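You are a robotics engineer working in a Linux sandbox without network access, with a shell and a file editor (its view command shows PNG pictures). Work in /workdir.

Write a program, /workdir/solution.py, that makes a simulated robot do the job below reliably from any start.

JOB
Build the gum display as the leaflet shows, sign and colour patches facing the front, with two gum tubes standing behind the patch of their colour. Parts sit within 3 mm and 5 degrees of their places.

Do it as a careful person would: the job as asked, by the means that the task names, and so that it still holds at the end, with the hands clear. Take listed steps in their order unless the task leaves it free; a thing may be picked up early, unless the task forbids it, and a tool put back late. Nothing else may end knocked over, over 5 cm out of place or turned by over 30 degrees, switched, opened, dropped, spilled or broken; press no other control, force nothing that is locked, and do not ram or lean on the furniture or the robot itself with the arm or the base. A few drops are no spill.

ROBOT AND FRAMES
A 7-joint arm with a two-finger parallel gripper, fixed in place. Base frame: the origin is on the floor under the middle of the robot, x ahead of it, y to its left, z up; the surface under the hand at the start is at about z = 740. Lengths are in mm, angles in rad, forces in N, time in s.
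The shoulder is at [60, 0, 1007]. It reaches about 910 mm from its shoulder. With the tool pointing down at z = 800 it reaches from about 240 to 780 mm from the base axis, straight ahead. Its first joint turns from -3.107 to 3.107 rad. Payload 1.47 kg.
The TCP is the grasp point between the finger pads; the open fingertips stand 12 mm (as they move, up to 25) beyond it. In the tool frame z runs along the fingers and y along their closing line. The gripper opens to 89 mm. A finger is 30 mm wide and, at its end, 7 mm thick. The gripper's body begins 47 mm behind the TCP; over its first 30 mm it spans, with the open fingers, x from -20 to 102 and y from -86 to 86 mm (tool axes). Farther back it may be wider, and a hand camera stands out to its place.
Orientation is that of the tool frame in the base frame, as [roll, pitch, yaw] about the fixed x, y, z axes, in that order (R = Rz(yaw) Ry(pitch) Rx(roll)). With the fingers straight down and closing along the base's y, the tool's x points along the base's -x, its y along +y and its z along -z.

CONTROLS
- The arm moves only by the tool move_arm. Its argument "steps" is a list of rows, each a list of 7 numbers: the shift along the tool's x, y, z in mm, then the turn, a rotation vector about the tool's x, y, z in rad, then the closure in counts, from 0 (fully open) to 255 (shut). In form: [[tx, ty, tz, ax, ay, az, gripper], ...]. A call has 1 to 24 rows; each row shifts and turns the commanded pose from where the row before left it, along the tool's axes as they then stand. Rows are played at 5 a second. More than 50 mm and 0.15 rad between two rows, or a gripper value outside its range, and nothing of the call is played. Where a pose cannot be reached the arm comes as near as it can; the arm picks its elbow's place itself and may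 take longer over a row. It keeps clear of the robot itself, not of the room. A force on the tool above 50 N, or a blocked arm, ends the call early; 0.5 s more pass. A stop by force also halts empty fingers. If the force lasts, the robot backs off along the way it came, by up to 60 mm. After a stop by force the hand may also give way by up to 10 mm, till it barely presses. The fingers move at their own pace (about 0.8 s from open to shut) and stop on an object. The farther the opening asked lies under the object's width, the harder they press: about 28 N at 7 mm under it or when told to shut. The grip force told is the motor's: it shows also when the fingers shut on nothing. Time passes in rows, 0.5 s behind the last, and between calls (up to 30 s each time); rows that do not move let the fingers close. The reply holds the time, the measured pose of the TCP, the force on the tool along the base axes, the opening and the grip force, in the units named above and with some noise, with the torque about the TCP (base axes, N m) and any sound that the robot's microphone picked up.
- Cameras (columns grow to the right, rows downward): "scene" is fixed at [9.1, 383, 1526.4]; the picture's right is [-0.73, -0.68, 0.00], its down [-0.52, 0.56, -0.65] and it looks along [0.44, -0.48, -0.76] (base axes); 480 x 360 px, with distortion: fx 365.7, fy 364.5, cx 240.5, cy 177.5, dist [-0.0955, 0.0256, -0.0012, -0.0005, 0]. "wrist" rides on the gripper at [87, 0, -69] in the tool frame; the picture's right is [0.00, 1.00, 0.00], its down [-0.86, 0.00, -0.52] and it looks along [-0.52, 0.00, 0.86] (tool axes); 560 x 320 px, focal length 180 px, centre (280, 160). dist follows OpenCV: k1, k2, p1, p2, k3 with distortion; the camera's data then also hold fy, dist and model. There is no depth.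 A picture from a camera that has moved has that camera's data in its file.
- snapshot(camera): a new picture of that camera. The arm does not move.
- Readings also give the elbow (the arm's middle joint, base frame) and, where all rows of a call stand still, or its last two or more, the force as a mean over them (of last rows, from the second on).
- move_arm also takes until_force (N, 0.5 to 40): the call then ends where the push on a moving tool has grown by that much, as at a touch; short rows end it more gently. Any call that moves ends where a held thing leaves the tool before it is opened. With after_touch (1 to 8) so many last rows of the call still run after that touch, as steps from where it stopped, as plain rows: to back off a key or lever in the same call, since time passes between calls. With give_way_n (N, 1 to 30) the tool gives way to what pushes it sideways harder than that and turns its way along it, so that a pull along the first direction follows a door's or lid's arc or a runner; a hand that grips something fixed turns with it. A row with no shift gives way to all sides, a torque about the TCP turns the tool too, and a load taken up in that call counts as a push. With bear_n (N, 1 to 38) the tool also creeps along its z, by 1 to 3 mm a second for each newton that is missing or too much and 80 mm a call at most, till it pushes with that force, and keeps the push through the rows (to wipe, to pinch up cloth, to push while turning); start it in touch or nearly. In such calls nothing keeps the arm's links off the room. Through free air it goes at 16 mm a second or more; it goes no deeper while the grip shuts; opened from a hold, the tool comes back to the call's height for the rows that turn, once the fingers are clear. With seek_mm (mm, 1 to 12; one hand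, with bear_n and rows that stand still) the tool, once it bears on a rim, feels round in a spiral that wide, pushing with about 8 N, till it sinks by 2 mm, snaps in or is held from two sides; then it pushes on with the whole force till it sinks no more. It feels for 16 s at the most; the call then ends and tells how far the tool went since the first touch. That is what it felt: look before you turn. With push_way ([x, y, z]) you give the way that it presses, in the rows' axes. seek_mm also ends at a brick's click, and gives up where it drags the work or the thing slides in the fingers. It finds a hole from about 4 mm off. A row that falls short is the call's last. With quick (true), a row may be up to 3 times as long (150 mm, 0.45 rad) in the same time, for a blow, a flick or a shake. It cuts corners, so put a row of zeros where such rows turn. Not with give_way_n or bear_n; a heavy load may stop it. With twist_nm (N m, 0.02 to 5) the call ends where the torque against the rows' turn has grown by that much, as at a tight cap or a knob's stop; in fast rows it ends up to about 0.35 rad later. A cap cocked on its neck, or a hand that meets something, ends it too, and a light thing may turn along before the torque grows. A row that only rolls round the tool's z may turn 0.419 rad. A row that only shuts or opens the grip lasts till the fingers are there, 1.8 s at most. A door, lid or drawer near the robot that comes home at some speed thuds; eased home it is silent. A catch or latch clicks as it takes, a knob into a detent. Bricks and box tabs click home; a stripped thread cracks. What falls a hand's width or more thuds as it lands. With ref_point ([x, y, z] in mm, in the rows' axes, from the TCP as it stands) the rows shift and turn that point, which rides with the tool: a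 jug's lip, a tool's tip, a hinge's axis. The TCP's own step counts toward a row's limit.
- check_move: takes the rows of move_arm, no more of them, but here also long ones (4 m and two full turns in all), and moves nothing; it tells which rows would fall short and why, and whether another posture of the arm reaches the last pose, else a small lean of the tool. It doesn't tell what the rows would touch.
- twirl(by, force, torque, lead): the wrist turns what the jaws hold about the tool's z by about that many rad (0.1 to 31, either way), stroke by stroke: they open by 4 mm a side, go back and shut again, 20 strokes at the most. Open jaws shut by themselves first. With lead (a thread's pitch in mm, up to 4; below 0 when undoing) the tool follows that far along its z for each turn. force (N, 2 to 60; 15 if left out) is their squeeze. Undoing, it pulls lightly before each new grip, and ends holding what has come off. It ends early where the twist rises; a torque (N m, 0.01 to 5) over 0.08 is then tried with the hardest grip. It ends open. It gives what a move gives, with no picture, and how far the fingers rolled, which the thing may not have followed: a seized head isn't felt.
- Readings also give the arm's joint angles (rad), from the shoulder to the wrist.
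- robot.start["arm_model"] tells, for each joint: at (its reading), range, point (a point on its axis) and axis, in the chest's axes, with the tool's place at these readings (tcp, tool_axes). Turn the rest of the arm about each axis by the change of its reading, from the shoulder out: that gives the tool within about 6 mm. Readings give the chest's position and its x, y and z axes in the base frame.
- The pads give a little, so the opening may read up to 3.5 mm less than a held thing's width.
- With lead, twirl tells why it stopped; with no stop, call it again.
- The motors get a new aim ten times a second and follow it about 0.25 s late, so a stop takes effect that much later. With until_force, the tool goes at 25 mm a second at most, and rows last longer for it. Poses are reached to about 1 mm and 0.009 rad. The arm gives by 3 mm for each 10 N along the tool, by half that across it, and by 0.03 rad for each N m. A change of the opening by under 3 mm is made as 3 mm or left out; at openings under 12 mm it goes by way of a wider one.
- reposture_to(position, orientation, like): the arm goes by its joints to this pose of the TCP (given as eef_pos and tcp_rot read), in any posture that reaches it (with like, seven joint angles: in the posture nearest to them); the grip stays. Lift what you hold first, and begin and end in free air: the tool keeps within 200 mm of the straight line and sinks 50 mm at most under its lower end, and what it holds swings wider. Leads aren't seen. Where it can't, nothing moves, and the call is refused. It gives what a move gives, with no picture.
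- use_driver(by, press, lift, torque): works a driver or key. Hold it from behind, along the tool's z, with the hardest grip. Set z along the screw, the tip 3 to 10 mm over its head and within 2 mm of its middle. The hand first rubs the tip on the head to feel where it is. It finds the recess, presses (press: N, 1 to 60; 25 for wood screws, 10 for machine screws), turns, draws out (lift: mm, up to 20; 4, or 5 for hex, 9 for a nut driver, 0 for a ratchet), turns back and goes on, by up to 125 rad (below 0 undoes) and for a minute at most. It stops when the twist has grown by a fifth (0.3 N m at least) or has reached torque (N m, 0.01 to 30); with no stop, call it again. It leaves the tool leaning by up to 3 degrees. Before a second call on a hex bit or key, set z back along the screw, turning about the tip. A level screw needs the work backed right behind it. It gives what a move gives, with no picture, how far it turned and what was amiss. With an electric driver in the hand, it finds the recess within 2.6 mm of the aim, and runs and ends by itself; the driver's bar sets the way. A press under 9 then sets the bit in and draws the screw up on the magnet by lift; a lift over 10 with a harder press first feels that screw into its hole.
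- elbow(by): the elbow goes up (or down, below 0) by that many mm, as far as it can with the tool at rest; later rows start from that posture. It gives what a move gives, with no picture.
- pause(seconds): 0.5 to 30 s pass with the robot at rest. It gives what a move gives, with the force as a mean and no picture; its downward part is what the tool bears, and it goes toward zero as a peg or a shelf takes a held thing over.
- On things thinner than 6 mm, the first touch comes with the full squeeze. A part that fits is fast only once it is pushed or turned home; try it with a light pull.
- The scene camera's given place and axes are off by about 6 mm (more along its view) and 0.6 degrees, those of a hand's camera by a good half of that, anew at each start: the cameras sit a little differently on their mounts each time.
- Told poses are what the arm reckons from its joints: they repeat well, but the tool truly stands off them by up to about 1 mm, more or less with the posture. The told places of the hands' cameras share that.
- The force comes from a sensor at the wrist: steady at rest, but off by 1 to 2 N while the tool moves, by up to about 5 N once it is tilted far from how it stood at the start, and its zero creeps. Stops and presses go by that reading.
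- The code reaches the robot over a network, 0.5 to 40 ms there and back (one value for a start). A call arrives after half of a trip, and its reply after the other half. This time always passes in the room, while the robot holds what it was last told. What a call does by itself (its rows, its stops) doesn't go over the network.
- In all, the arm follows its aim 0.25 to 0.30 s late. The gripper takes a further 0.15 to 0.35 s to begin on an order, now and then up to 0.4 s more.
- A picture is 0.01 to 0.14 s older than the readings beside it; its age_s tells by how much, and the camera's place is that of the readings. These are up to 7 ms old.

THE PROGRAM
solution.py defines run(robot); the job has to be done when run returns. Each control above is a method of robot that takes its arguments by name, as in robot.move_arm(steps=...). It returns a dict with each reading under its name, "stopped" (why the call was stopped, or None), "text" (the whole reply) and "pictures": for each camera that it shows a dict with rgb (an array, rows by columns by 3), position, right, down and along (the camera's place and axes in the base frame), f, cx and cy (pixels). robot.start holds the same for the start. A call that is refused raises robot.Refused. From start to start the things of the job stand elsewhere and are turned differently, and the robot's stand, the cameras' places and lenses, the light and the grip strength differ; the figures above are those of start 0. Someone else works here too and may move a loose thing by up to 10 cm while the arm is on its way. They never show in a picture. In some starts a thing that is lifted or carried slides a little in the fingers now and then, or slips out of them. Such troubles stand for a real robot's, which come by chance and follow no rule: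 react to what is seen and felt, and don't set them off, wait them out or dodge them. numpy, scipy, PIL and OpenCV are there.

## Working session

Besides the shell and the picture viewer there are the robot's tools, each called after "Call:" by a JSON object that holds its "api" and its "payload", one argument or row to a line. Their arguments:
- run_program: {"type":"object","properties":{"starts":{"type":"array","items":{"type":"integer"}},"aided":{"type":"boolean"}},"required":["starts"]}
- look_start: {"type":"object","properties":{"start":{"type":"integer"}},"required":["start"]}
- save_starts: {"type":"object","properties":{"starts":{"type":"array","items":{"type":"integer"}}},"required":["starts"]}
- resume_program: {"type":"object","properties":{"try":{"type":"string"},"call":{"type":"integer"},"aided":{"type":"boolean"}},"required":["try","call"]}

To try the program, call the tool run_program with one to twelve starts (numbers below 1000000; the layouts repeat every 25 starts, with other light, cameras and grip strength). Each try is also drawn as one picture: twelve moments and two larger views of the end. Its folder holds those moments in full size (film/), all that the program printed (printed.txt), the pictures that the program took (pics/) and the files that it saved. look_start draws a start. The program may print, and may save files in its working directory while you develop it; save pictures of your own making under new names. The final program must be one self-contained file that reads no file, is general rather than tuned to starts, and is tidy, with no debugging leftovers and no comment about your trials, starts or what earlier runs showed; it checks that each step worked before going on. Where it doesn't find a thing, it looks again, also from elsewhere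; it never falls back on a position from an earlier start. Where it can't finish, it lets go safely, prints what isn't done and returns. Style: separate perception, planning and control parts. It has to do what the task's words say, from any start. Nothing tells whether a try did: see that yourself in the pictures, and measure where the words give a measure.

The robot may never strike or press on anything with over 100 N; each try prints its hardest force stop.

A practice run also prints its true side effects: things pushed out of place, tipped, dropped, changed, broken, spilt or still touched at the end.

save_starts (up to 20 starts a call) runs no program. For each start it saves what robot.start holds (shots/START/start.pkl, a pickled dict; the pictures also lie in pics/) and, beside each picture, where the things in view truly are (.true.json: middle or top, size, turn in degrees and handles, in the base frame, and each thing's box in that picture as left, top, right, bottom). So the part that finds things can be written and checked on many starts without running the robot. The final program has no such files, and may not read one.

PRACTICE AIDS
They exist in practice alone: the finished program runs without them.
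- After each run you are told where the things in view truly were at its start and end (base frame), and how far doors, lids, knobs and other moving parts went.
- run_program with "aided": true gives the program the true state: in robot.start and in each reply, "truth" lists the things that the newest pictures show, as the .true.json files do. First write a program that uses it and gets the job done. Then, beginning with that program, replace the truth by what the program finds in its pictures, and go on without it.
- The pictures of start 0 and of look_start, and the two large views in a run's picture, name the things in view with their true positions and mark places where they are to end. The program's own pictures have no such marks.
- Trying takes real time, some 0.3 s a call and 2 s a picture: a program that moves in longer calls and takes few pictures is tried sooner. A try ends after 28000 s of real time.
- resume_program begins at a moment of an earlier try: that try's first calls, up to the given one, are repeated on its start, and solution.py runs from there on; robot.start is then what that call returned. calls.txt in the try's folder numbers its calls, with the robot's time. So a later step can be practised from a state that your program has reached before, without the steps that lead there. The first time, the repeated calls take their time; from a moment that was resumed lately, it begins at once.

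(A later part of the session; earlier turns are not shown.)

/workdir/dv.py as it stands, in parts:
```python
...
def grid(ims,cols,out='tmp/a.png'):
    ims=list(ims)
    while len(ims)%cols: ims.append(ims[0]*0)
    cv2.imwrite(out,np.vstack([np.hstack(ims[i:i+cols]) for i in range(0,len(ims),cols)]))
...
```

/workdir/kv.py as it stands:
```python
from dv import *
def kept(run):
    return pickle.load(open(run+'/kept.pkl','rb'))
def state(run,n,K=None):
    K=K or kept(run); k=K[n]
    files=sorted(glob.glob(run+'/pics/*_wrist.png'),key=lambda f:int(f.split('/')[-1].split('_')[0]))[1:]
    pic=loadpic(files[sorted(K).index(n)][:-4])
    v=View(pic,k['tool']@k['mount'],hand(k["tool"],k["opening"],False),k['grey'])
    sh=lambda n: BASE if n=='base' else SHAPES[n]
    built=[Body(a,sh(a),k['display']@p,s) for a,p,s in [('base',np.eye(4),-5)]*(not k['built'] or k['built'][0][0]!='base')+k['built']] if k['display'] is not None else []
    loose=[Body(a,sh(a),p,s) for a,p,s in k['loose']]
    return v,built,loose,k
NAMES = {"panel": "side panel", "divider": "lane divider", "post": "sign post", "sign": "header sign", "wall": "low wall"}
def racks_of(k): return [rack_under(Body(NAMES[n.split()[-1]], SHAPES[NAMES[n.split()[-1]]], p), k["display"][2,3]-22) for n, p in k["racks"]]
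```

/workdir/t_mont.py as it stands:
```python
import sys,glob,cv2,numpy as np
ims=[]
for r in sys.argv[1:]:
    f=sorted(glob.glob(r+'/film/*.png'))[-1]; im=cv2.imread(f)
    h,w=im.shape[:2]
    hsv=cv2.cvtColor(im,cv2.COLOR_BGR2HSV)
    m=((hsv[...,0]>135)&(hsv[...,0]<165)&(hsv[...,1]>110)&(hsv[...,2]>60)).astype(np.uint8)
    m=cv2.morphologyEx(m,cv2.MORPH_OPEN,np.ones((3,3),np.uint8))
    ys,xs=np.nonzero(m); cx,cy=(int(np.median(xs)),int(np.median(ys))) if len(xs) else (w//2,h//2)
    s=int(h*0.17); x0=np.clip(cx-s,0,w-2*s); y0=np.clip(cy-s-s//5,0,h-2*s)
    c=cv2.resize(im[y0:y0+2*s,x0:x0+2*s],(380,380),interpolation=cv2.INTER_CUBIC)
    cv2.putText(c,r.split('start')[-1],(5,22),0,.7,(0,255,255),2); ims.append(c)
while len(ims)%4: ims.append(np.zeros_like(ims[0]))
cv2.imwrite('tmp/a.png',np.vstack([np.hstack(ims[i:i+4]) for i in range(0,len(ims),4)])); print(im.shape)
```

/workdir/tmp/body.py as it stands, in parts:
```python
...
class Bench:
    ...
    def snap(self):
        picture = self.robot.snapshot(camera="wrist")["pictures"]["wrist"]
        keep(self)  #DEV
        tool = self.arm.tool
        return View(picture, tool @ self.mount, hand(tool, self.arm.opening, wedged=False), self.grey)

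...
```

Call:
{"api": "run_program", "payload": {
  "starts": [1048,1049,1050,1051,1052,1053,1054,1055,1056,1057,1058,1059]
}}

```text
start 1048: the program ran to its end; ended at 1035 s after 678 calls; force stops 0; side effects: none; picture: runs/076_start1048/film.png
truly, at the start (base frame, mm): side panel middle [578.0, 245.0, 802.0], turned -45.0 degrees; side panel middle [658.0, 165.0, 802.0], turned -45.0 degrees; step block middle [360.0, 623.0, 763.0], turned 136.0 degrees; low wall middle [158.0, 380.0, 776.0], turned -45.0 degrees; medium wall middle [211.0, 433.0, 785.0], turned -45.0 degrees; tall wall middle [184.0, 407.0, 790.0], turned -45.0 degrees; lane divider middle [551.0, 272.0, 777.0], turned -45.0 degrees; lane divider middle [605.0, 219.0, 777.0], turned -45.0 degrees; lane divider middle [631.0, 192.0, 777.0], turned -45.0 degrees; sign post middle [293.0, 612.0, 820.0], turned -45.0 degrees; sign post middle [350.0, 555.0, 820.0], turned -45.0 degrees; header sign middle [238.0, 460.0, 789.0], turned -45.0 degrees; teal gum tube middle [464.0, 184.0, 787.0], turned -10.0 degrees; teal gum tube middle [464.0, 88.0, 787.0], turned -61.0 degrees; orange gum tube middle [560.0, 88.0, 787.0], turned 24.0 degrees; orange gum tube middle [368.0, 184.0, 787.0], turned -95.0 degrees
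truly, at the end (base frame, mm): side panel middle [520.0, 321.0, 806.0], turned -45.0 degrees; side panel middle [385.0, 456.0, 806.0], turned -45.0 degrees; step block middle [469.0, 406.0, 785.0], turned 135.0 degrees; low wall middle [418.0, 354.0, 794.0], turned -45.0 degrees; medium wall middle [452.0, 388.0, 803.0], turned -45.0 degrees; tall wall middle [486.0, 422.0, 808.0], turned -45.0 degrees; lane divider middle [419.0, 422.0, 825.0], turned -45.0 degrees; lane divider middle [453.0, 388.0, 825.0], turned -45.0 degrees; lane divider middle [486.0, 354.0, 825.0], turned -45.0 degrees; sign post middle [453.0, 495.0, 824.0], turned -45.0 degrees; sign post middle [559.0, 389.0, 824.0], turned -45.0 degrees; header sign middle [506.0, 442.0, 898.0], turned -45.0 degrees; teal gum tube middle [419.0, 455.0, 837.0], turned 56.0 degrees; teal gum tube middle [384.0, 421.0, 809.0], turned -27.0 degrees; orange gum tube middle [419.0, 387.0, 809.0], turned 95.0 degrees; orange gum tube middle [452.0, 422.0, 837.0], turned -34.0 degrees
purple gum tube: it slipped out of the fingers
The display is built and stocked.

start 1049: the program ran to its end; ended at 941 s after 600 calls; force stops 0; side effects: none; picture: runs/076_start1049/film.png
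truly, at the start (base frame, mm): side panel middle [648.0, 175.0, 802.0], turned -45.0 degrees; side panel middle [729.0, 94.0, 802.0], turned -45.0 degrees; step block middle [338.0, 457.0, 763.0], turned -45.0 degrees; low wall middle [228.0, 309.0, 776.0], turned -45.0 degrees; medium wall middle [282.0, 363.0, 785.0], turned -45.0 degrees; tall wall middle [255.0, 336.0, 790.0], turned -45.0 degrees; lane divider middle [622.0, 202.0, 777.0], turned -45.0 degrees; lane divider middle [675.0, 148.0, 777.0], turned -45.0 degrees; lane divider middle [702.0, 121.0, 777.0], turned -45.0 degrees; sign post middle [364.0, 541.0, 820.0], turned -45.0 degrees; sign post middle [421.0, 484.0, 820.0], turned -45.0 degrees; header sign middle [309.0, 390.0, 789.0], turned -45.0 degrees; teal gum tube middle [535.0, 113.0, 787.0], turned -10.0 degrees; teal gum tube middle [535.0, 17.0, 787.0], turned -61.0 degrees; orange gum tube middle [631.0, 17.0, 787.0], turned 24.0 degrees; orange gum tube middle [428.0, 124.0, 787.0], turned 160.0 degrees
truly, at the end (base frame, mm): side panel middle [590.0, 251.0, 806.0], turned -45.0 degrees; side panel middle [456.0, 385.0, 806.0], turned -45.0 degrees; step block middle [540.0, 335.0, 785.0], turned -45.0 degrees; low wall middle [489.0, 284.0, 794.0], turned -45.0 degrees; medium wall middle [523.0, 318.0, 803.0], turned -45.0 degrees; tall wall middle [557.0, 351.0, 808.0], turned -45.0 degrees; lane divider middle [490.0, 351.0, 825.0], turned -45.0 degrees; lane divider middle [523.0, 317.0, 825.0], turned -45.0 degrees; lane divider middle [556.0, 284.0, 825.0], turned -45.0 degrees; sign post middle [524.0, 425.0, 824.0], turned -45.0 degrees; sign post middle [630.0, 319.0, 824.0], turned -45.0 degrees; header sign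 middle [577.0, 372.0, 898.0], turned -45.0 degrees; teal gum tube middle [490.0, 385.0, 837.0], turned 37.0 degrees; teal gum tube middle [455.0, 350.0, 809.0], turned 11.0 degrees; orange gum tube middle [490.0, 318.0, 809.0], turned 101.0 degrees; orange gum tube middle [523.0, 351.0, 837.0], turned -128.0 degrees
The display is built and stocked.

start 1050: the program ran to its end; ended at 980 s after 628 calls; force stops 0; side effects: none; picture: runs/076_start1050/film.png
truly, at the start (base frame, mm): side panel middle [482.0, -235.0, 802.0], turned -90.0 degrees; side panel middle [482.0, -349.0, 802.0], turned -90.0 degrees; step block middle [462.0, 184.0, 763.0], turned -90.0 degrees; low wall middle [280.0, 157.0, 776.0], turned -90.0 degrees; medium wall middle [356.0, 157.0, 785.0], turned -90.0 degrees; tall wall middle [318.0, 157.0, 790.0], turned -90.0 degrees; lane divider middle [482.0, -197.0, 777.0], turned -90.0 degrees; lane divider middle [482.0, -273.0, 777.0], turned -90.0 degrees; lane divider middle [482.0, -311.0, 777.0], turned -90.0 degrees; sign post middle [540.0, 225.0, 820.0], turned -90.0 degrees; sign post middle [540.0, 145.0, 820.0], turned -90.0 degrees; header sign middle [394.0, 157.0, 789.0], turned -90.0 degrees; teal gum tube middle [358.0, -198.0, 787.0], turned -55.0 degrees; teal gum tube middle [290.0, -266.0, 787.0], turned -106.0 degrees; orange gum tube middle [358.0, -334.0, 787.0], turned -21.0 degrees; orange gum tube middle [298.0, -112.0, 787.0], turned -33.0 degrees
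truly, at the end (base frame, mm): side panel middle [494.0, -140.0, 806.0], turned -90.0 degrees; side panel middle [494.0, 50.0, 806.0], turned -90.0 degrees; step block middle [518.0, -44.0, 785.0], turned -90.0 degrees; low wall middle [446.0, -45.0, 794.0], turned -90.0 degrees; medium wall middle [494.0, -45.0, 803.0], turned -90.0 degrees; tall wall middle [542.0, -45.0, 808.0], turned -90.0 degrees; lane divider middle [494.0, 3.0, 825.0], turned -90.0 degrees; lane divider middle [494.0, -44.0, 825.0], turned -90.0 degrees; lane divider middle [494.0, -92.0, 825.0], turned -90.0 degrees; sign post middle [571.0, 30.0, 824.0], turned -90.0 degrees; sign post middle [571.0, -120.0, 824.0], turned -90.0 degrees; header sign middle [571.0, -45.0, 898.0], turned -90.0 degrees; teal gum tube middle [518.0, 26.0, 837.0], turned 46.0 degrees; teal gum tube middle [470.0, 27.0, 809.0], turned -63.0 degrees; orange gum tube middle [470.0, -22.0, 809.0], turned 56.0 degrees; orange gum tube middle [519.0, -21.0, 837.0], turned 31.0 degrees
The display is built and stocked.

start 1051: the program ran to its end; ended at 976 s after 639 calls; force stops 0; side effects: none; picture: runs/076_start1051/film.png
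truly, at the start (base frame, mm): side panel middle [578.0, 245.0, 802.0], turned -45.0 degrees; side panel middle [658.0, 165.0, 802.0], turned -45.0 degrees; step block middle [267.0, 528.0, 763.0], turned -45.0 degrees; low wall middle [158.0, 380.0, 776.0], turned -45.0 degrees; medium wall middle [211.0, 433.0, 785.0], turned -45.0 degrees; tall wall middle [184.0, 407.0, 790.0], turned -45.0 degrees; lane divider middle [551.0, 272.0, 777.0], turned -45.0 degrees; lane divider middle [605.0, 219.0, 777.0], turned -45.0 degrees; lane divider middle [631.0, 192.0, 777.0], turned -45.0 degrees; sign post middle [293.0, 612.0, 820.0], turned -45.0 degrees; sign post middle [350.0, 555.0, 820.0], turned -45.0 degrees; header sign middle [238.0, 460.0, 789.0], turned -45.0 degrees; teal gum tube middle [464.0, 184.0, 787.0], turned -10.0 degrees; teal gum tube middle [464.0, 88.0, 787.0], turned -61.0 degrees; orange gum tube middle [560.0, 88.0, 787.0], turned 24.0 degrees; orange gum tube middle [368.0, 184.0, 787.0], turned -95.0 degrees
truly, at the end (base frame, mm): side panel middle [519.0, 321.0, 806.0], turned -45.0 degrees; side panel middle [385.0, 456.0, 806.0], turned -45.0 degrees; step block middle [470.0, 406.0, 785.0], turned -45.0 degrees; low wall middle [418.0, 354.0, 794.0], turned -45.0 degrees; medium wall middle [452.0, 388.0, 803.0], turned -45.0 degrees; tall wall middle [486.0, 422.0, 808.0], turned -45.0 degrees; lane divider middle [419.0, 422.0, 825.0], turned -45.0 degrees; lane divider middle [452.0, 388.0, 825.0], turned -45.0 degrees; lane divider middle [486.0, 354.0, 825.0], turned -45.0 degrees; sign post middle [453.0, 496.0, 824.0], turned -45.0 degrees; sign post middle [559.0, 390.0, 824.0], turned -45.0 degrees; header sign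 middle [506.0, 443.0, 898.0], turned -45.0 degrees; teal gum tube middle [418.0, 455.0, 837.0], turned 56.0 degrees; teal gum tube middle [385.0, 422.0, 809.0], turned -27.0 degrees; orange gum tube middle [418.0, 387.0, 809.0], turned 95.0 degrees; orange gum tube middle [452.0, 422.0, 837.0], turned -34.0 degrees
The display is built and stocked.

start 1052: the program ran to its end; ended at 1061 s after 690 calls; force stops 0; side effects: none; picture: runs/076_start1052/film.png
truly, at the start (base frame, mm): side panel middle [648.0, 245.0, 802.0], turned -45.0 degrees; side panel middle [729.0, 165.0, 802.0], turned -45.0 degrees; step block middle [338.0, 528.0, 763.0], turned -45.0 degrees; low wall middle [228.0, 380.0, 776.0], turned -45.0 degrees; medium wall middle [282.0, 434.0, 785.0], turned -45.0 degrees; tall wall middle [255.0, 407.0, 790.0], turned -45.0 degrees; lane divider middle [621.0, 272.0, 777.0], turned -45.0 degrees; lane divider middle [675.0, 219.0, 777.0], turned -45.0 degrees; lane divider middle [702.0, 192.0, 777.0], turned -45.0 degrees; sign post middle [364.0, 612.0, 820.0], turned -45.0 degrees; sign post middle [421.0, 555.0, 820.0], turned -45.0 degrees; header sign middle [309.0, 460.0, 789.0], turned -45.0 degrees; teal gum tube middle [528.0, 197.0, 787.0], turned -129.0 degrees; teal gum tube middle [535.0, 88.0, 787.0], turned -61.0 degrees; orange gum tube middle [616.0, 86.0, 787.0], turned -138.0 degrees; orange gum tube middle [438.0, 184.0, 787.0], turned -95.0 degrees
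truly, at the end (base frame, mm): side panel middle [590.0, 322.0, 806.0], turned -45.0 degrees; side panel middle [456.0, 456.0, 806.0], turned -45.0 degrees; step block middle [539.0, 406.0, 785.0], turned -45.0 degrees; low wall middle [488.0, 355.0, 794.0], turned -45.0 degrees; medium wall middle [522.0, 389.0, 803.0], turned -45.0 degrees; tall wall middle [556.0, 423.0, 808.0], turned -45.0 degrees; lane divider middle [489.0, 422.0, 825.0], turned -45.0 degrees; lane divider middle [522.0, 389.0, 825.0], turned -45.0 degrees; lane divider middle [556.0, 355.0, 825.0], turned -45.0 degrees; sign post middle [524.0, 496.0, 824.0], turned -46.0 degrees; sign post middle [630.0, 390.0, 824.0], turned -45.0 degrees; header sign middle [576.0, 443.0, 898.0], turned -45.0 degrees; teal gum tube middle [489.0, 456.0, 837.0], turned -4.0 degrees; teal gum tube middle [455.0, 421.0, 809.0], turned -25.0 degrees; orange gum tube middle [489.0, 388.0, 809.0], turned -95.0 degrees; orange gum tube middle [522.0, 422.0, 837.0], turned -29.0 degrees
The display is built and stocked.

start 1053: the program ran to its end; ended at 961 s after 626 calls; force stops 0; side effects: none; picture: runs/076_start1053/film.png
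truly, at the start (base frame, mm): side panel middle [482.0, -285.0, 802.0], turned -90.0 degrees; side panel middle [482.0, -399.0, 802.0], turned -90.0 degrees; step block middle [462.0, 134.0, 763.0], turned -90.0 degrees; low wall middle [280.0, 107.0, 776.0], turned -90.0 degrees; medium wall middle [356.0, 107.0, 785.0], turned -90.0 degrees; tall wall middle [318.0, 107.0, 790.0], turned -90.0 degrees; lane divider middle [482.0, -247.0, 777.0], turned -90.0 degrees; lane divider middle [482.0, -323.0, 777.0], turned -90.0 degrees; lane divider middle [482.0, -361.0, 777.0], turned -90.0 degrees; sign post middle [540.0, 175.0, 820.0], turned -90.0 degrees; sign post middle [540.0, 95.0, 820.0], turned -90.0 degrees; header sign middle [394.0, 107.0, 789.0], turned -90.0 degrees; teal gum tube middle [377.0, -246.0, 787.0], turned -55.0 degrees; teal gum tube middle [290.0, -316.0, 787.0], turned -106.0 degrees; orange gum tube middle [358.0, -384.0, 787.0], turned -21.0 degrees; orange gum tube middle [290.0, -180.0, 787.0], turned -140.0 degrees
truly, at the end (base frame, mm): side panel middle [494.0, -190.0, 806.0], turned -90.0 degrees; side panel middle [495.0, 0.0, 806.0], turned -90.0 degrees; step block middle [518.0, -95.0, 785.0], turned -90.0 degrees; low wall middle [447.0, -95.0, 794.0], turned -90.0 degrees; medium wall middle [495.0, -95.0, 803.0], turned -90.0 degrees; tall wall middle [543.0, -95.0, 808.0], turned -90.0 degrees; lane divider middle [495.0, -47.0, 825.0], turned -90.0 degrees; lane divider middle [495.0, -95.0, 825.0], turned -90.0 degrees; lane divider middle [494.0, -142.0, 825.0], turned -90.0 degrees; sign post middle [571.0, -20.0, 824.0], turned -90.0 degrees; sign post middle [571.0, -170.0, 824.0], turned -90.0 degrees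; header sign middle [571.0, -95.0, 898.0], turned -90.0 degrees; teal gum tube middle [519.0, -25.0, 837.0], turned 20.0 degrees; teal gum tube middle [471.0, -24.0, 809.0], turned -59.0 degrees; orange gum tube middle [470.0, -70.0, 809.0], turned 60.0 degrees; orange gum tube middle [519.0, -72.0, 837.0], turned -65.0 degrees
The display is built and stocked.

start 1054: the program ran to its end; ended at 1063 s after 671 calls; force stops 0; side effects: none; picture: runs/076_start1054/film.png
truly, at the start (base frame, mm): side panel middle [613.0, 210.0, 802.0], turned -45.0 degrees; side panel middle [694.0, 130.0, 802.0], turned -45.0 degrees; step block middle [303.0, 472.0, 763.0], turned 132.0 degrees; low wall middle [193.0, 344.0, 776.0], turned -45.0 degrees; medium wall middle [247.0, 398.0, 785.0], turned -45.0 degrees; tall wall middle [220.0, 371.0, 790.0], turned -45.0 degrees; lane divider middle [586.0, 237.0, 777.0], turned -45.0 degrees; lane divider middle [640.0, 183.0, 777.0], turned -45.0 degrees; lane divider middle [667.0, 156.0, 777.0], turned -45.0 degrees; sign post middle [329.0, 576.0, 820.0], turned -45.0 degrees; sign post middle [385.0, 520.0, 820.0], turned -45.0 degrees; header sign middle [274.0, 425.0, 789.0], turned -45.0 degrees; teal gum tube middle [499.0, 149.0, 787.0], turned -10.0 degrees; teal gum tube middle [499.0, 52.0, 787.0], turned -61.0 degrees; orange gum tube middle [595.0, 52.0, 787.0], turned 24.0 degrees; orange gum tube middle [403.0, 149.0, 787.0], turned -95.0 degrees
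truly, at the end (base frame, mm): side panel middle [555.0, 286.0, 806.0], turned -45.0 degrees; side panel middle [420.0, 420.0, 806.0], turned -45.0 degrees; step block middle [505.0, 370.0, 785.0], turned -45.0 degrees; low wall middle [453.0, 319.0, 794.0], turned -45.0 degrees; medium wall middle [487.0, 353.0, 803.0], turned -45.0 degrees; tall wall middle [521.0, 387.0, 808.0], turned -45.0 degrees; lane divider middle [454.0, 386.0, 825.0], turned -45.0 degrees; lane divider middle [487.0, 353.0, 825.0], turned -45.0 degrees; lane divider middle [521.0, 319.0, 825.0], turned -45.0 degrees; sign post middle [488.0, 460.0, 824.0], turned -45.0 degrees; sign post middle [594.0, 354.0, 824.0], turned -44.0 degrees; header sign middle [542.0, 407.0, 898.0], turned -45.0 degrees; teal gum tube middle [454.0, 420.0, 837.0], turned 33.0 degrees; teal gum tube middle [420.0, 386.0, 809.0], turned -22.0 degrees; orange gum tube middle [454.0, 352.0, 809.0], turned 98.0 degrees; orange gum tube middle [488.0, 387.0, 837.0], turned -27.0 degrees
step block: it had to be moved before it could be taken the right way
The display is built and stocked.

start 1055: the program ran to its end; ended at 1330 s after 908 calls; force stops 0; side effects: none; picture: runs/076_start1055/film.png
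truly, at the start (base frame, mm): side panel middle [648.0, 175.0, 802.0], turned -45.0 degrees; side panel middle [729.0, 94.0, 802.0], turned -45.0 degrees; step block middle [338.0, 457.0, 763.0], turned -45.0 degrees; low wall middle [228.0, 309.0, 776.0], turned -45.0 degrees; medium wall middle [282.0, 363.0, 785.0], turned -45.0 degrees; tall wall middle [255.0, 336.0, 790.0], turned -45.0 degrees; lane divider middle [622.0, 202.0, 777.0], turned -45.0 degrees; lane divider middle [675.0, 148.0, 777.0], turned -45.0 degrees; lane divider middle [702.0, 121.0, 777.0], turned -45.0 degrees; sign post middle [364.0, 541.0, 820.0], turned -45.0 degrees; sign post middle [421.0, 484.0, 820.0], turned -45.0 degrees; header sign middle [309.0, 390.0, 789.0], turned -45.0 degrees; teal gum tube middle [535.0, 113.0, 787.0], turned -10.0 degrees; teal gum tube middle [535.0, 17.0, 787.0], turned -61.0 degrees; orange gum tube middle [631.0, 17.0, 787.0], turned 24.0 degrees; orange gum tube middle [438.0, 113.0, 787.0], turned -95.0 degrees
truly, at the end (base frame, mm): side panel middle [589.0, 250.0, 806.0], turned -45.0 degrees; side panel middle [455.0, 385.0, 806.0], turned -45.0 degrees; step block middle [539.0, 335.0, 785.0], turned -45.0 degrees; low wall middle [488.0, 283.0, 794.0], turned -45.0 degrees; medium wall middle [522.0, 317.0, 803.0], turned -45.0 degrees; tall wall middle [556.0, 352.0, 808.0], turned -45.0 degrees; lane divider middle [488.0, 351.0, 825.0], turned -45.0 degrees; lane divider middle [522.0, 317.0, 825.0], turned -45.0 degrees; lane divider middle [556.0, 284.0, 825.0], turned -45.0 degrees; sign post middle [523.0, 425.0, 824.0], turned -45.0 degrees; sign post middle [629.0, 318.0, 824.0], turned -45.0 degrees; header sign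 middle [577.0, 371.0, 898.0], turned -45.0 degrees; teal gum tube middle [489.0, 384.0, 837.0], turned 66.0 degrees; teal gum tube middle [455.0, 351.0, 809.0], turned -17.0 degrees; orange gum tube middle [488.0, 317.0, 809.0], turned 102.0 degrees; orange gum tube middle [522.0, 351.0, 837.0], turned -21.0 degrees
side panel: it does not go in
side panel: it does not go in
The display is built and stocked.

start 1056: the program ran to its end; ended at 1052 s after 680 calls; force stops 0; side effects: none; picture: runs/076_start1056/film.png
truly, at the start (base frame, mm): side panel middle [613.0, 210.0, 802.0], turned -45.0 degrees; side panel middle [694.0, 130.0, 802.0], turned -45.0 degrees; step block middle [303.0, 492.0, 763.0], turned -45.0 degrees; low wall middle [193.0, 344.0, 776.0], turned -45.0 degrees; medium wall middle [247.0, 398.0, 785.0], turned -45.0 degrees; tall wall middle [220.0, 371.0, 790.0], turned -45.0 degrees; lane divider middle [586.0, 237.0, 777.0], turned -45.0 degrees; lane divider middle [640.0, 183.0, 777.0], turned -45.0 degrees; lane divider middle [667.0, 156.0, 777.0], turned -45.0 degrees; sign post middle [329.0, 576.0, 820.0], turned -45.0 degrees; sign post middle [385.0, 520.0, 820.0], turned -45.0 degrees; header sign middle [274.0, 425.0, 789.0], turned -45.0 degrees; teal gum tube middle [499.0, 149.0, 787.0], turned -10.0 degrees; teal gum tube middle [499.0, 52.0, 787.0], turned -61.0 degrees; orange gum tube middle [595.0, 52.0, 787.0], turned 24.0 degrees; orange gum tube middle [395.0, 159.0, 787.0], turned -1.0 degrees
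truly, at the end (base frame, mm): side panel middle [555.0, 286.0, 806.0], turned -45.0 degrees; side panel middle [420.0, 420.0, 806.0], turned -45.0 degrees; step block middle [504.0, 371.0, 785.0], turned -44.0 degrees; low wall middle [454.0, 319.0, 794.0], turned -45.0 degrees; medium wall middle [487.0, 353.0, 803.0], turned -45.0 degrees; tall wall middle [521.0, 387.0, 808.0], turned -45.0 degrees; lane divider middle [454.0, 386.0, 825.0], turned -45.0 degrees; lane divider middle [487.0, 353.0, 825.0], turned -45.0 degrees; lane divider middle [521.0, 319.0, 825.0], turned -45.0 degrees; sign post middle [488.0, 460.0, 824.0], turned -45.0 degrees; sign post middle [594.0, 354.0, 824.0], turned -46.0 degrees; header sign middle [541.0, 407.0, 898.0], turned -45.0 degrees; teal gum tube middle [454.0, 420.0, 837.0], turned 33.0 degrees; teal gum tube middle [420.0, 387.0, 809.0], turned -22.0 degrees; orange gum tube middle [453.0, 351.0, 809.0], turned 99.0 degrees; orange gum tube middle [487.0, 387.0, 837.0], turned 65.0 degrees
The display is built and stocked.

start 1057: the program ran to its end; ended at 1061 s after 694 calls; force stops 0; side effects: none; picture: runs/076_start1057/film.png
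truly, at the start (base frame, mm): side panel middle [648.0, 175.0, 802.0], turned -45.0 degrees; side panel middle [729.0, 94.0, 802.0], turned -45.0 degrees; step block middle [338.0, 457.0, 763.0], turned -45.0 degrees; low wall middle [228.0, 309.0, 776.0], turned -45.0 degrees; medium wall middle [282.0, 363.0, 785.0], turned -45.0 degrees; tall wall middle [255.0, 336.0, 790.0], turned -45.0 degrees; lane divider middle [622.0, 202.0, 777.0], turned -45.0 degrees; lane divider middle [675.0, 148.0, 777.0], turned -45.0 degrees; lane divider middle [702.0, 121.0, 777.0], turned -45.0 degrees; sign post middle [364.0, 541.0, 820.0], turned -45.0 degrees; sign post middle [421.0, 484.0, 820.0], turned -45.0 degrees; header sign middle [309.0, 390.0, 789.0], turned -45.0 degrees; teal gum tube middle [535.0, 113.0, 787.0], turned -10.0 degrees; teal gum tube middle [535.0, 17.0, 787.0], turned -61.0 degrees; orange gum tube middle [631.0, 17.0, 787.0], turned 24.0 degrees; orange gum tube middle [436.0, 102.0, 787.0], turned -1.0 degrees
truly, at the end (base frame, mm): side panel middle [590.0, 251.0, 806.0], turned -45.0 degrees; side panel middle [455.0, 385.0, 806.0], turned -45.0 degrees; step block middle [539.0, 335.0, 785.0], turned -45.0 degrees; low wall middle [489.0, 284.0, 794.0], turned -45.0 degrees; medium wall middle [523.0, 318.0, 803.0], turned -45.0 degrees; tall wall middle [557.0, 352.0, 808.0], turned -45.0 degrees; lane divider middle [489.0, 351.0, 825.0], turned -45.0 degrees; lane divider middle [523.0, 318.0, 825.0], turned -45.0 degrees; lane divider middle [556.0, 284.0, 825.0], turned -45.0 degrees; sign post middle [524.0, 425.0, 824.0], turned -45.0 degrees; sign post middle [630.0, 319.0, 824.0], turned -45.0 degrees; header sign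 middle [577.0, 372.0, 898.0], turned -45.0 degrees; teal gum tube middle [489.0, 385.0, 837.0], turned 66.0 degrees; teal gum tube middle [455.0, 350.0, 809.0], turned -17.0 degrees; orange gum tube middle [490.0, 318.0, 809.0], turned 102.0 degrees; orange gum tube middle [523.0, 352.0, 837.0], turned 73.0 degrees
The display is built and stocked.

start 1058: the program ran to its end; ended at 1074 s after 883 calls; force stops 0; side effects: none; picture: runs/076_start1058/film.png
truly, at the start (base frame, mm): side panel middle [613.0, 281.0, 802.0], turned -45.0 degrees; side panel middle [694.0, 200.0, 802.0], turned -45.0 degrees; step block middle [303.0, 563.0, 763.0], turned -45.0 degrees; low wall middle [193.0, 415.0, 776.0], turned -45.0 degrees; medium wall middle [247.0, 469.0, 785.0], turned -45.0 degrees; tall wall middle [220.0, 442.0, 790.0], turned -45.0 degrees; lane divider middle [586.0, 308.0, 777.0], turned -45.0 degrees; lane divider middle [640.0, 254.0, 777.0], turned -45.0 degrees; lane divider middle [667.0, 227.0, 777.0], turned -45.0 degrees; sign post middle [329.0, 647.0, 820.0], turned -45.0 degrees; sign post middle [385.0, 591.0, 820.0], turned -45.0 degrees; header sign middle [274.0, 496.0, 789.0], turned -45.0 degrees; teal gum tube middle [499.0, 219.0, 787.0], turned -10.0 degrees; teal gum tube middle [499.0, 123.0, 787.0], turned -61.0 degrees; orange gum tube middle [595.0, 123.0, 787.0], turned 24.0 degrees; orange gum tube middle [385.0, 216.0, 787.0], turned 87.0 degrees
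truly, at the end (base frame, mm): side panel middle [555.0, 356.0, 806.0], turned -45.0 degrees; side panel middle [420.0, 491.0, 806.0], turned -45.0 degrees; step block middle [504.0, 441.0, 785.0], turned -45.0 degrees; low wall middle [454.0, 389.0, 794.0], turned -45.0 degrees; medium wall middle [488.0, 423.0, 803.0], turned -45.0 degrees; tall wall middle [522.0, 457.0, 808.0], turned -45.0 degrees; lane divider middle [454.0, 457.0, 825.0], turned -45.0 degrees; lane divider middle [488.0, 423.0, 825.0], turned -45.0 degrees; lane divider middle [521.0, 389.0, 825.0], turned -45.0 degrees; sign post middle [583.0, 413.0, 832.0], turned -45.0 degrees; header sign middle [542.0, 478.0, 823.0], turned -44.0 degrees; teal gum tube middle [499.0, 219.0, 787.0], turned -10.0 degrees; teal gum tube middle [499.0, 123.0, 787.0], turned -61.0 degrees; orange gum tube middle [595.0, 123.0, 787.0], turned 24.0 degrees; orange gum tube middle [385.0, 216.0, 787.0], turned 87.0 degrees; purple gum tube middle [547.0, 75.0, 787.0], turned -44.0 degrees
header sign: it does not sit in its place
header sign: it had to be moved before it could be taken the right way
header sign: it does not sit in its place
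header sign: it does not sit in its place
header sign: the fingers did not close on it
header sign: it does not sit in its place
header sign: things have been moved
Stopped: the hand has no room to take the header sign.
Not in place: header sign, teal gum tube, orange gum tube, purple gum tube, white gum tube, teal gum tube, orange gum tube, purple gum tube, white gum tube.

start 1059: the program ran to its end; ended at 1093 s after 731 calls; force stops 0; side effects: none; picture: runs/076_start1059/film.png
truly, at the start (base frame, mm): side panel middle [719.0, 104.0, 802.0], turned -45.0 degrees; side panel middle [800.0, 23.0, 802.0], turned -45.0 degrees; step block middle [409.0, 386.0, 763.0], turned -45.0 degrees; low wall middle [299.0, 238.0, 776.0], turned -45.0 degrees; medium wall middle [353.0, 292.0, 785.0], turned -45.0 degrees; tall wall middle [326.0, 265.0, 790.0], turned -45.0 degrees; lane divider middle [692.0, 131.0, 777.0], turned -45.0 degrees; lane divider middle [746.0, 77.0, 777.0], turned -45.0 degrees; lane divider middle [773.0, 50.0, 777.0], turned -45.0 degrees; sign post middle [435.0, 470.0, 820.0], turned -45.0 degrees; sign post middle [491.0, 414.0, 820.0], turned -45.0 degrees; header sign middle [380.0, 319.0, 789.0], turned -45.0 degrees; teal gum tube middle [605.0, 43.0, 787.0], turned -10.0 degrees; teal gum tube middle [605.0, -54.0, 787.0], turned -61.0 degrees; orange gum tube middle [701.0, -54.0, 787.0], turned 24.0 degrees; orange gum tube middle [491.0, 50.0, 787.0], turned -37.0 degrees
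truly, at the end (base frame, mm): side panel middle [661.0, 180.0, 806.0], turned -45.0 degrees; side panel middle [527.0, 314.0, 806.0], turned -45.0 degrees; step block middle [611.0, 264.0, 785.0], turned -45.0 degrees; low wall middle [560.0, 213.0, 794.0], turned -45.0 degrees; medium wall middle [594.0, 247.0, 803.0], turned -45.0 degrees; tall wall middle [628.0, 281.0, 808.0], turned -45.0 degrees; lane divider middle [560.0, 280.0, 825.0], turned -45.0 degrees; lane divider middle [594.0, 247.0, 825.0], turned -45.0 degrees; lane divider middle [627.0, 213.0, 825.0], turned -45.0 degrees; sign post middle [595.0, 354.0, 824.0], turned -45.0 degrees; sign post middle [701.0, 248.0, 824.0], turned -45.0 degrees; header sign middle [648.0, 301.0, 898.0], turned -45.0 degrees; teal gum tube middle [560.0, 314.0, 837.0], turned 78.0 degrees; teal gum tube middle [527.0, 279.0, 809.0], turned -13.0 degrees; orange gum tube middle [560.0, 246.0, 809.0], turned 107.0 degrees; orange gum tube middle [594.0, 280.0, 837.0], turned 46.0 degrees
header sign: it slipped out of the fingers
The display is built and stocked.
```

```bash
cd /workdir; for d in runs/076_start*; do echo $d $(wc -l < $d/calls.txt); cat $d/printed.txt; done; python3 t_mont.py runs/076_start*
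```

```text
runs/076_start1048 678
purple gum tube: it slipped out of the fingers
The display is built and stocked.
runs/076_start1049 600
The display is built and stocked.
runs/076_start1050 628
The display is built and stocked.
runs/076_start1051 639
The display is built and stocked.
runs/076_start1052 690
The display is built and stocked.
runs/076_start1053 626
The display is built and stocked.
runs/076_start1054 671
step block: it had to be moved before it could be taken the right way
The display is built and stocked.
runs/076_start1055 908
side panel: it does not go in
side panel: it does not go in
The display is built and stocked.
runs/076_start1056 680
The display is built and stocked.
runs/076_start1057 694
The display is built and stocked.
runs/076_start1058 883
header sign: it does not sit in its place
header sign: it had to be moved before it could be taken the right way
header sign: it does not sit in its place
header sign: it does not sit in its place
header sign: the fingers did not close on it
header sign: it does not sit in its place
header sign: things have been moved
Stopped: the hand has no room to take the header sign.
Not in place: header sign, teal gum tube, orange gum tube, purple gum tube, white gum tube, teal gum tube, orange gum tube, purple gum tube, white gum tube.
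runs/076_start1059 731
header sign: it slipped out of the fingers
The display is built and stocked.
(400, 640, 3)
```

View /workdir/tmp/a.png

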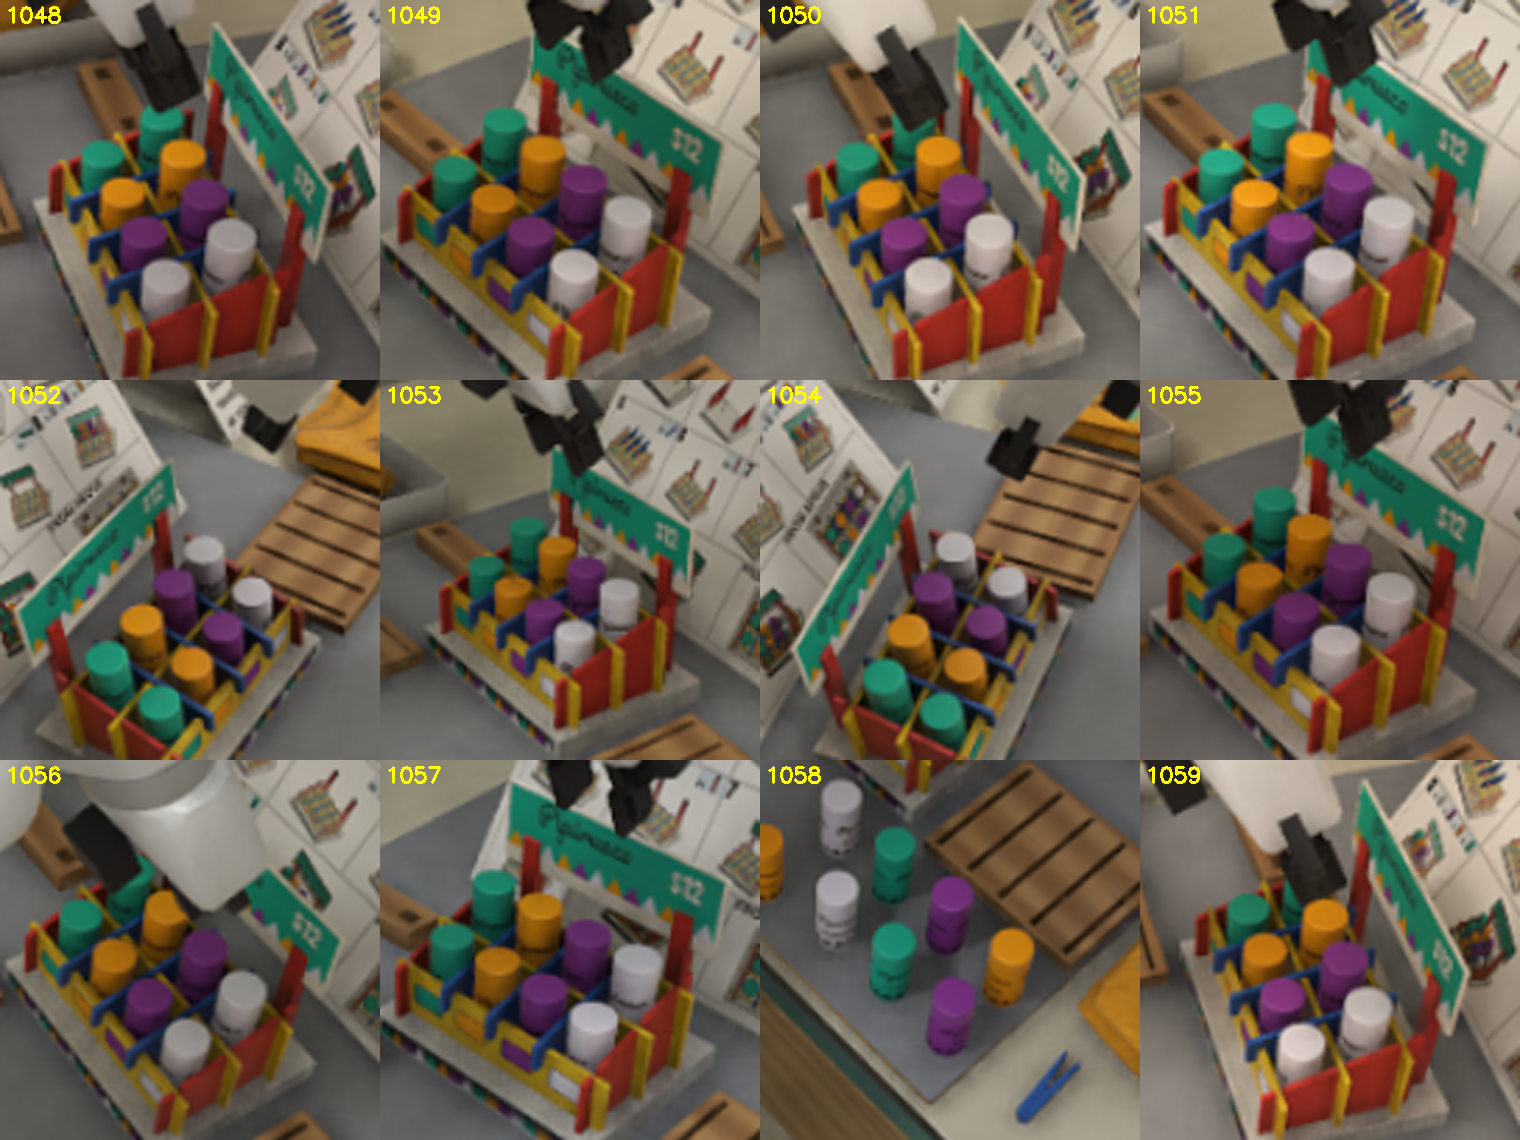

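View /workdir/runs/076_start1058/film.png

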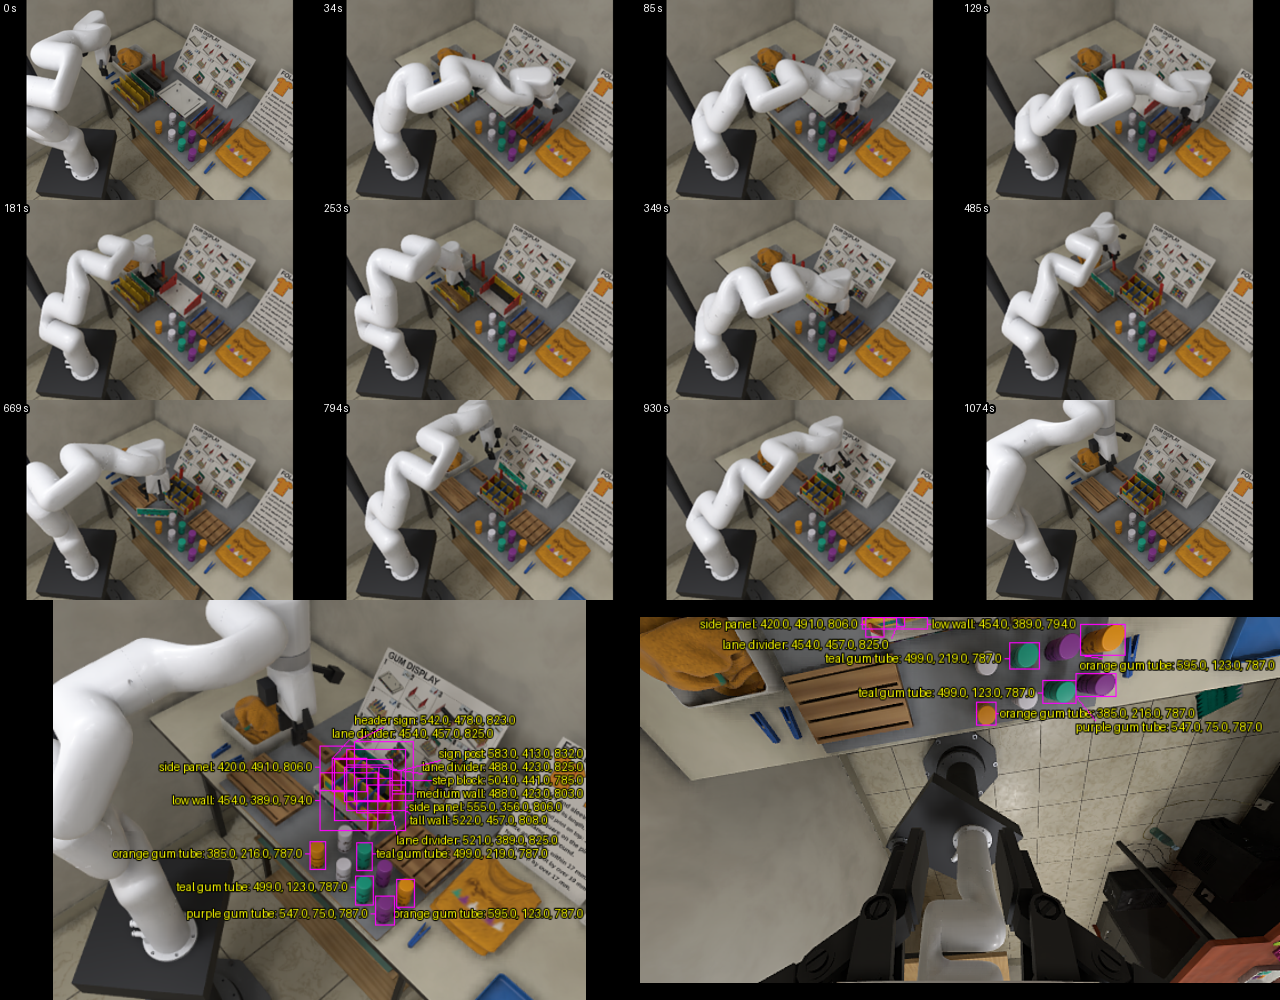

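```bash
cd /workdir; export OMP_NUM_THREADS=1 OPENBLAS_NUM_THREADS=1; R=runs/076_start1058; ls $R/pics/*wrist.png | sed 's/.*\///; s/_wrist.png//' | sort -n | tr '\n' ' '; echo; grep -n snapshot $R/calls.txt | awk '{printf "%s@%s ", $1, $2}' | sed 's/[0-9]*://g'; echo; cat > t_58.py <<'E'
from kv import *
import sys
R=sys.argv[1]; lo,hi=int(sys.argv[2]),int(sys.argv[3])
files=sorted(glob.glob(R+'/pics/*_wrist.png'),key=lambda f:int(f.split('/')[-1].split('_')[0]))[1:]
calls=[l.split() for l in open(R+'/calls.txt') if 'snapshot' in l]
sc=sorted(glob.glob(R+'/pics/*_scene.png'))
print(len(files),len(calls),len(sc))
calls=calls[len(calls)-len(files):]
ims=[]
for f,c in zip(files,calls):
    if lo<=int(c[0])<=hi:
        im=cv2.imread(f); im=np.uint8(255*(im/255)**.75)[:,60:500].copy(); cv2.putText(im,f"{c[0]} {c[1]}s p{f.split('/')[-1].split('_')[0]}",(3,15),0,.5,(0,255,255),1); ims.append(im)
print(len(ims)); grid(ims,4)
E
python3 t_58.py $R 330 440
```

```text
000 008 012 016 019 023 028 031 036 039 043 046 049 053 056 059 063 066 069 073 078 083 089 117 122 126 133 154 159 164 170 181 185 190 195 205 209 214 219 234 238 244 248 254 268 272 276 282 296 300 304 310 319 324 328 333 347 353 357 363 372 377 382 387 394 399 404 408 413 424 455 456 462 465 470 475 480 491 496 501 520 521 525 528 531 534 538 542 547 553 565 605 606 611 614 619 624 630 635 639 644 660 692 693 698 701 706 711 717 741 769 785 786 791 794 799 803 807 838 839 844 847 852 857 862 886 915 918 921 924 927 
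4@4.4 8@9.1 11@11.9 14@16.0 17@18.2 20@22.2 24@27.4 27@29.6 31@34.8 34@37.2 37@39.5 40@41.9 43@44.1 46@46.5 49@48.8 52@51.2 55@53.4 58@55.7 61@58.1 64@60.5 68@81.1 72@88.0 77@95.4 101@125.9 105@128.9 109@135.6 114@145.0 133@169.3 137@176.4 141@182.5 146@191.1 156@205.1 160@209.6 164@215.7 169@224.5 177@241.9 181@246.7 185@252.5 190@260.9 203@282.1 207@291.4 212@300.9 216@306.9 221@314.9 234@335.2 238@340.5 242@346.6 247@354.4 260@373.8 264@378.0 268@384.3 273@392.5 282@408.3 286@412.4 290@418.3 295@426.1 308@446.1 314@449.9 318@455.9 323@464.8 332@477.6 337@481.3 341@487.3 346@495.9 353@506.5 357@513.3 362@522.8 366@528.9 371@536.9 381@552.9 412@561.8 413@562.2 418@568.0 421@573.2 426@576.1 431@580.2 435@599.6 446@626.1 450@632.5 455@640.8 474@663.5 475@663.9 478@669.2 481@674.0 484@676.2 487@680.8 491@698.4 495@702.1 499@708.2 505@717.4 517@736.3 556@764.6 557@765.0 562@770.8 565@776.0 570@778.9 575@783.0 580@797.8 585@801.2 589@807.7 594@814.1 609@840.1 641@850.7 642@851.0 647@856.8 650@862.0 655@864.9 660@869.0 665@885.0 689@895.3 717@920.7 732@940.1 733@940.4 738@946.1 741@951.4 746@954.2 750@956.6 754@976.8 784@984.8 785@985.3 790@991.0 793@996.2 798@999.0 803@1003.1 808@1019.5 832@1029.9 860@1052.4 863@1056.4 866@1058.4 869@1060.4 872@1062.4 
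130 131 2
17
```

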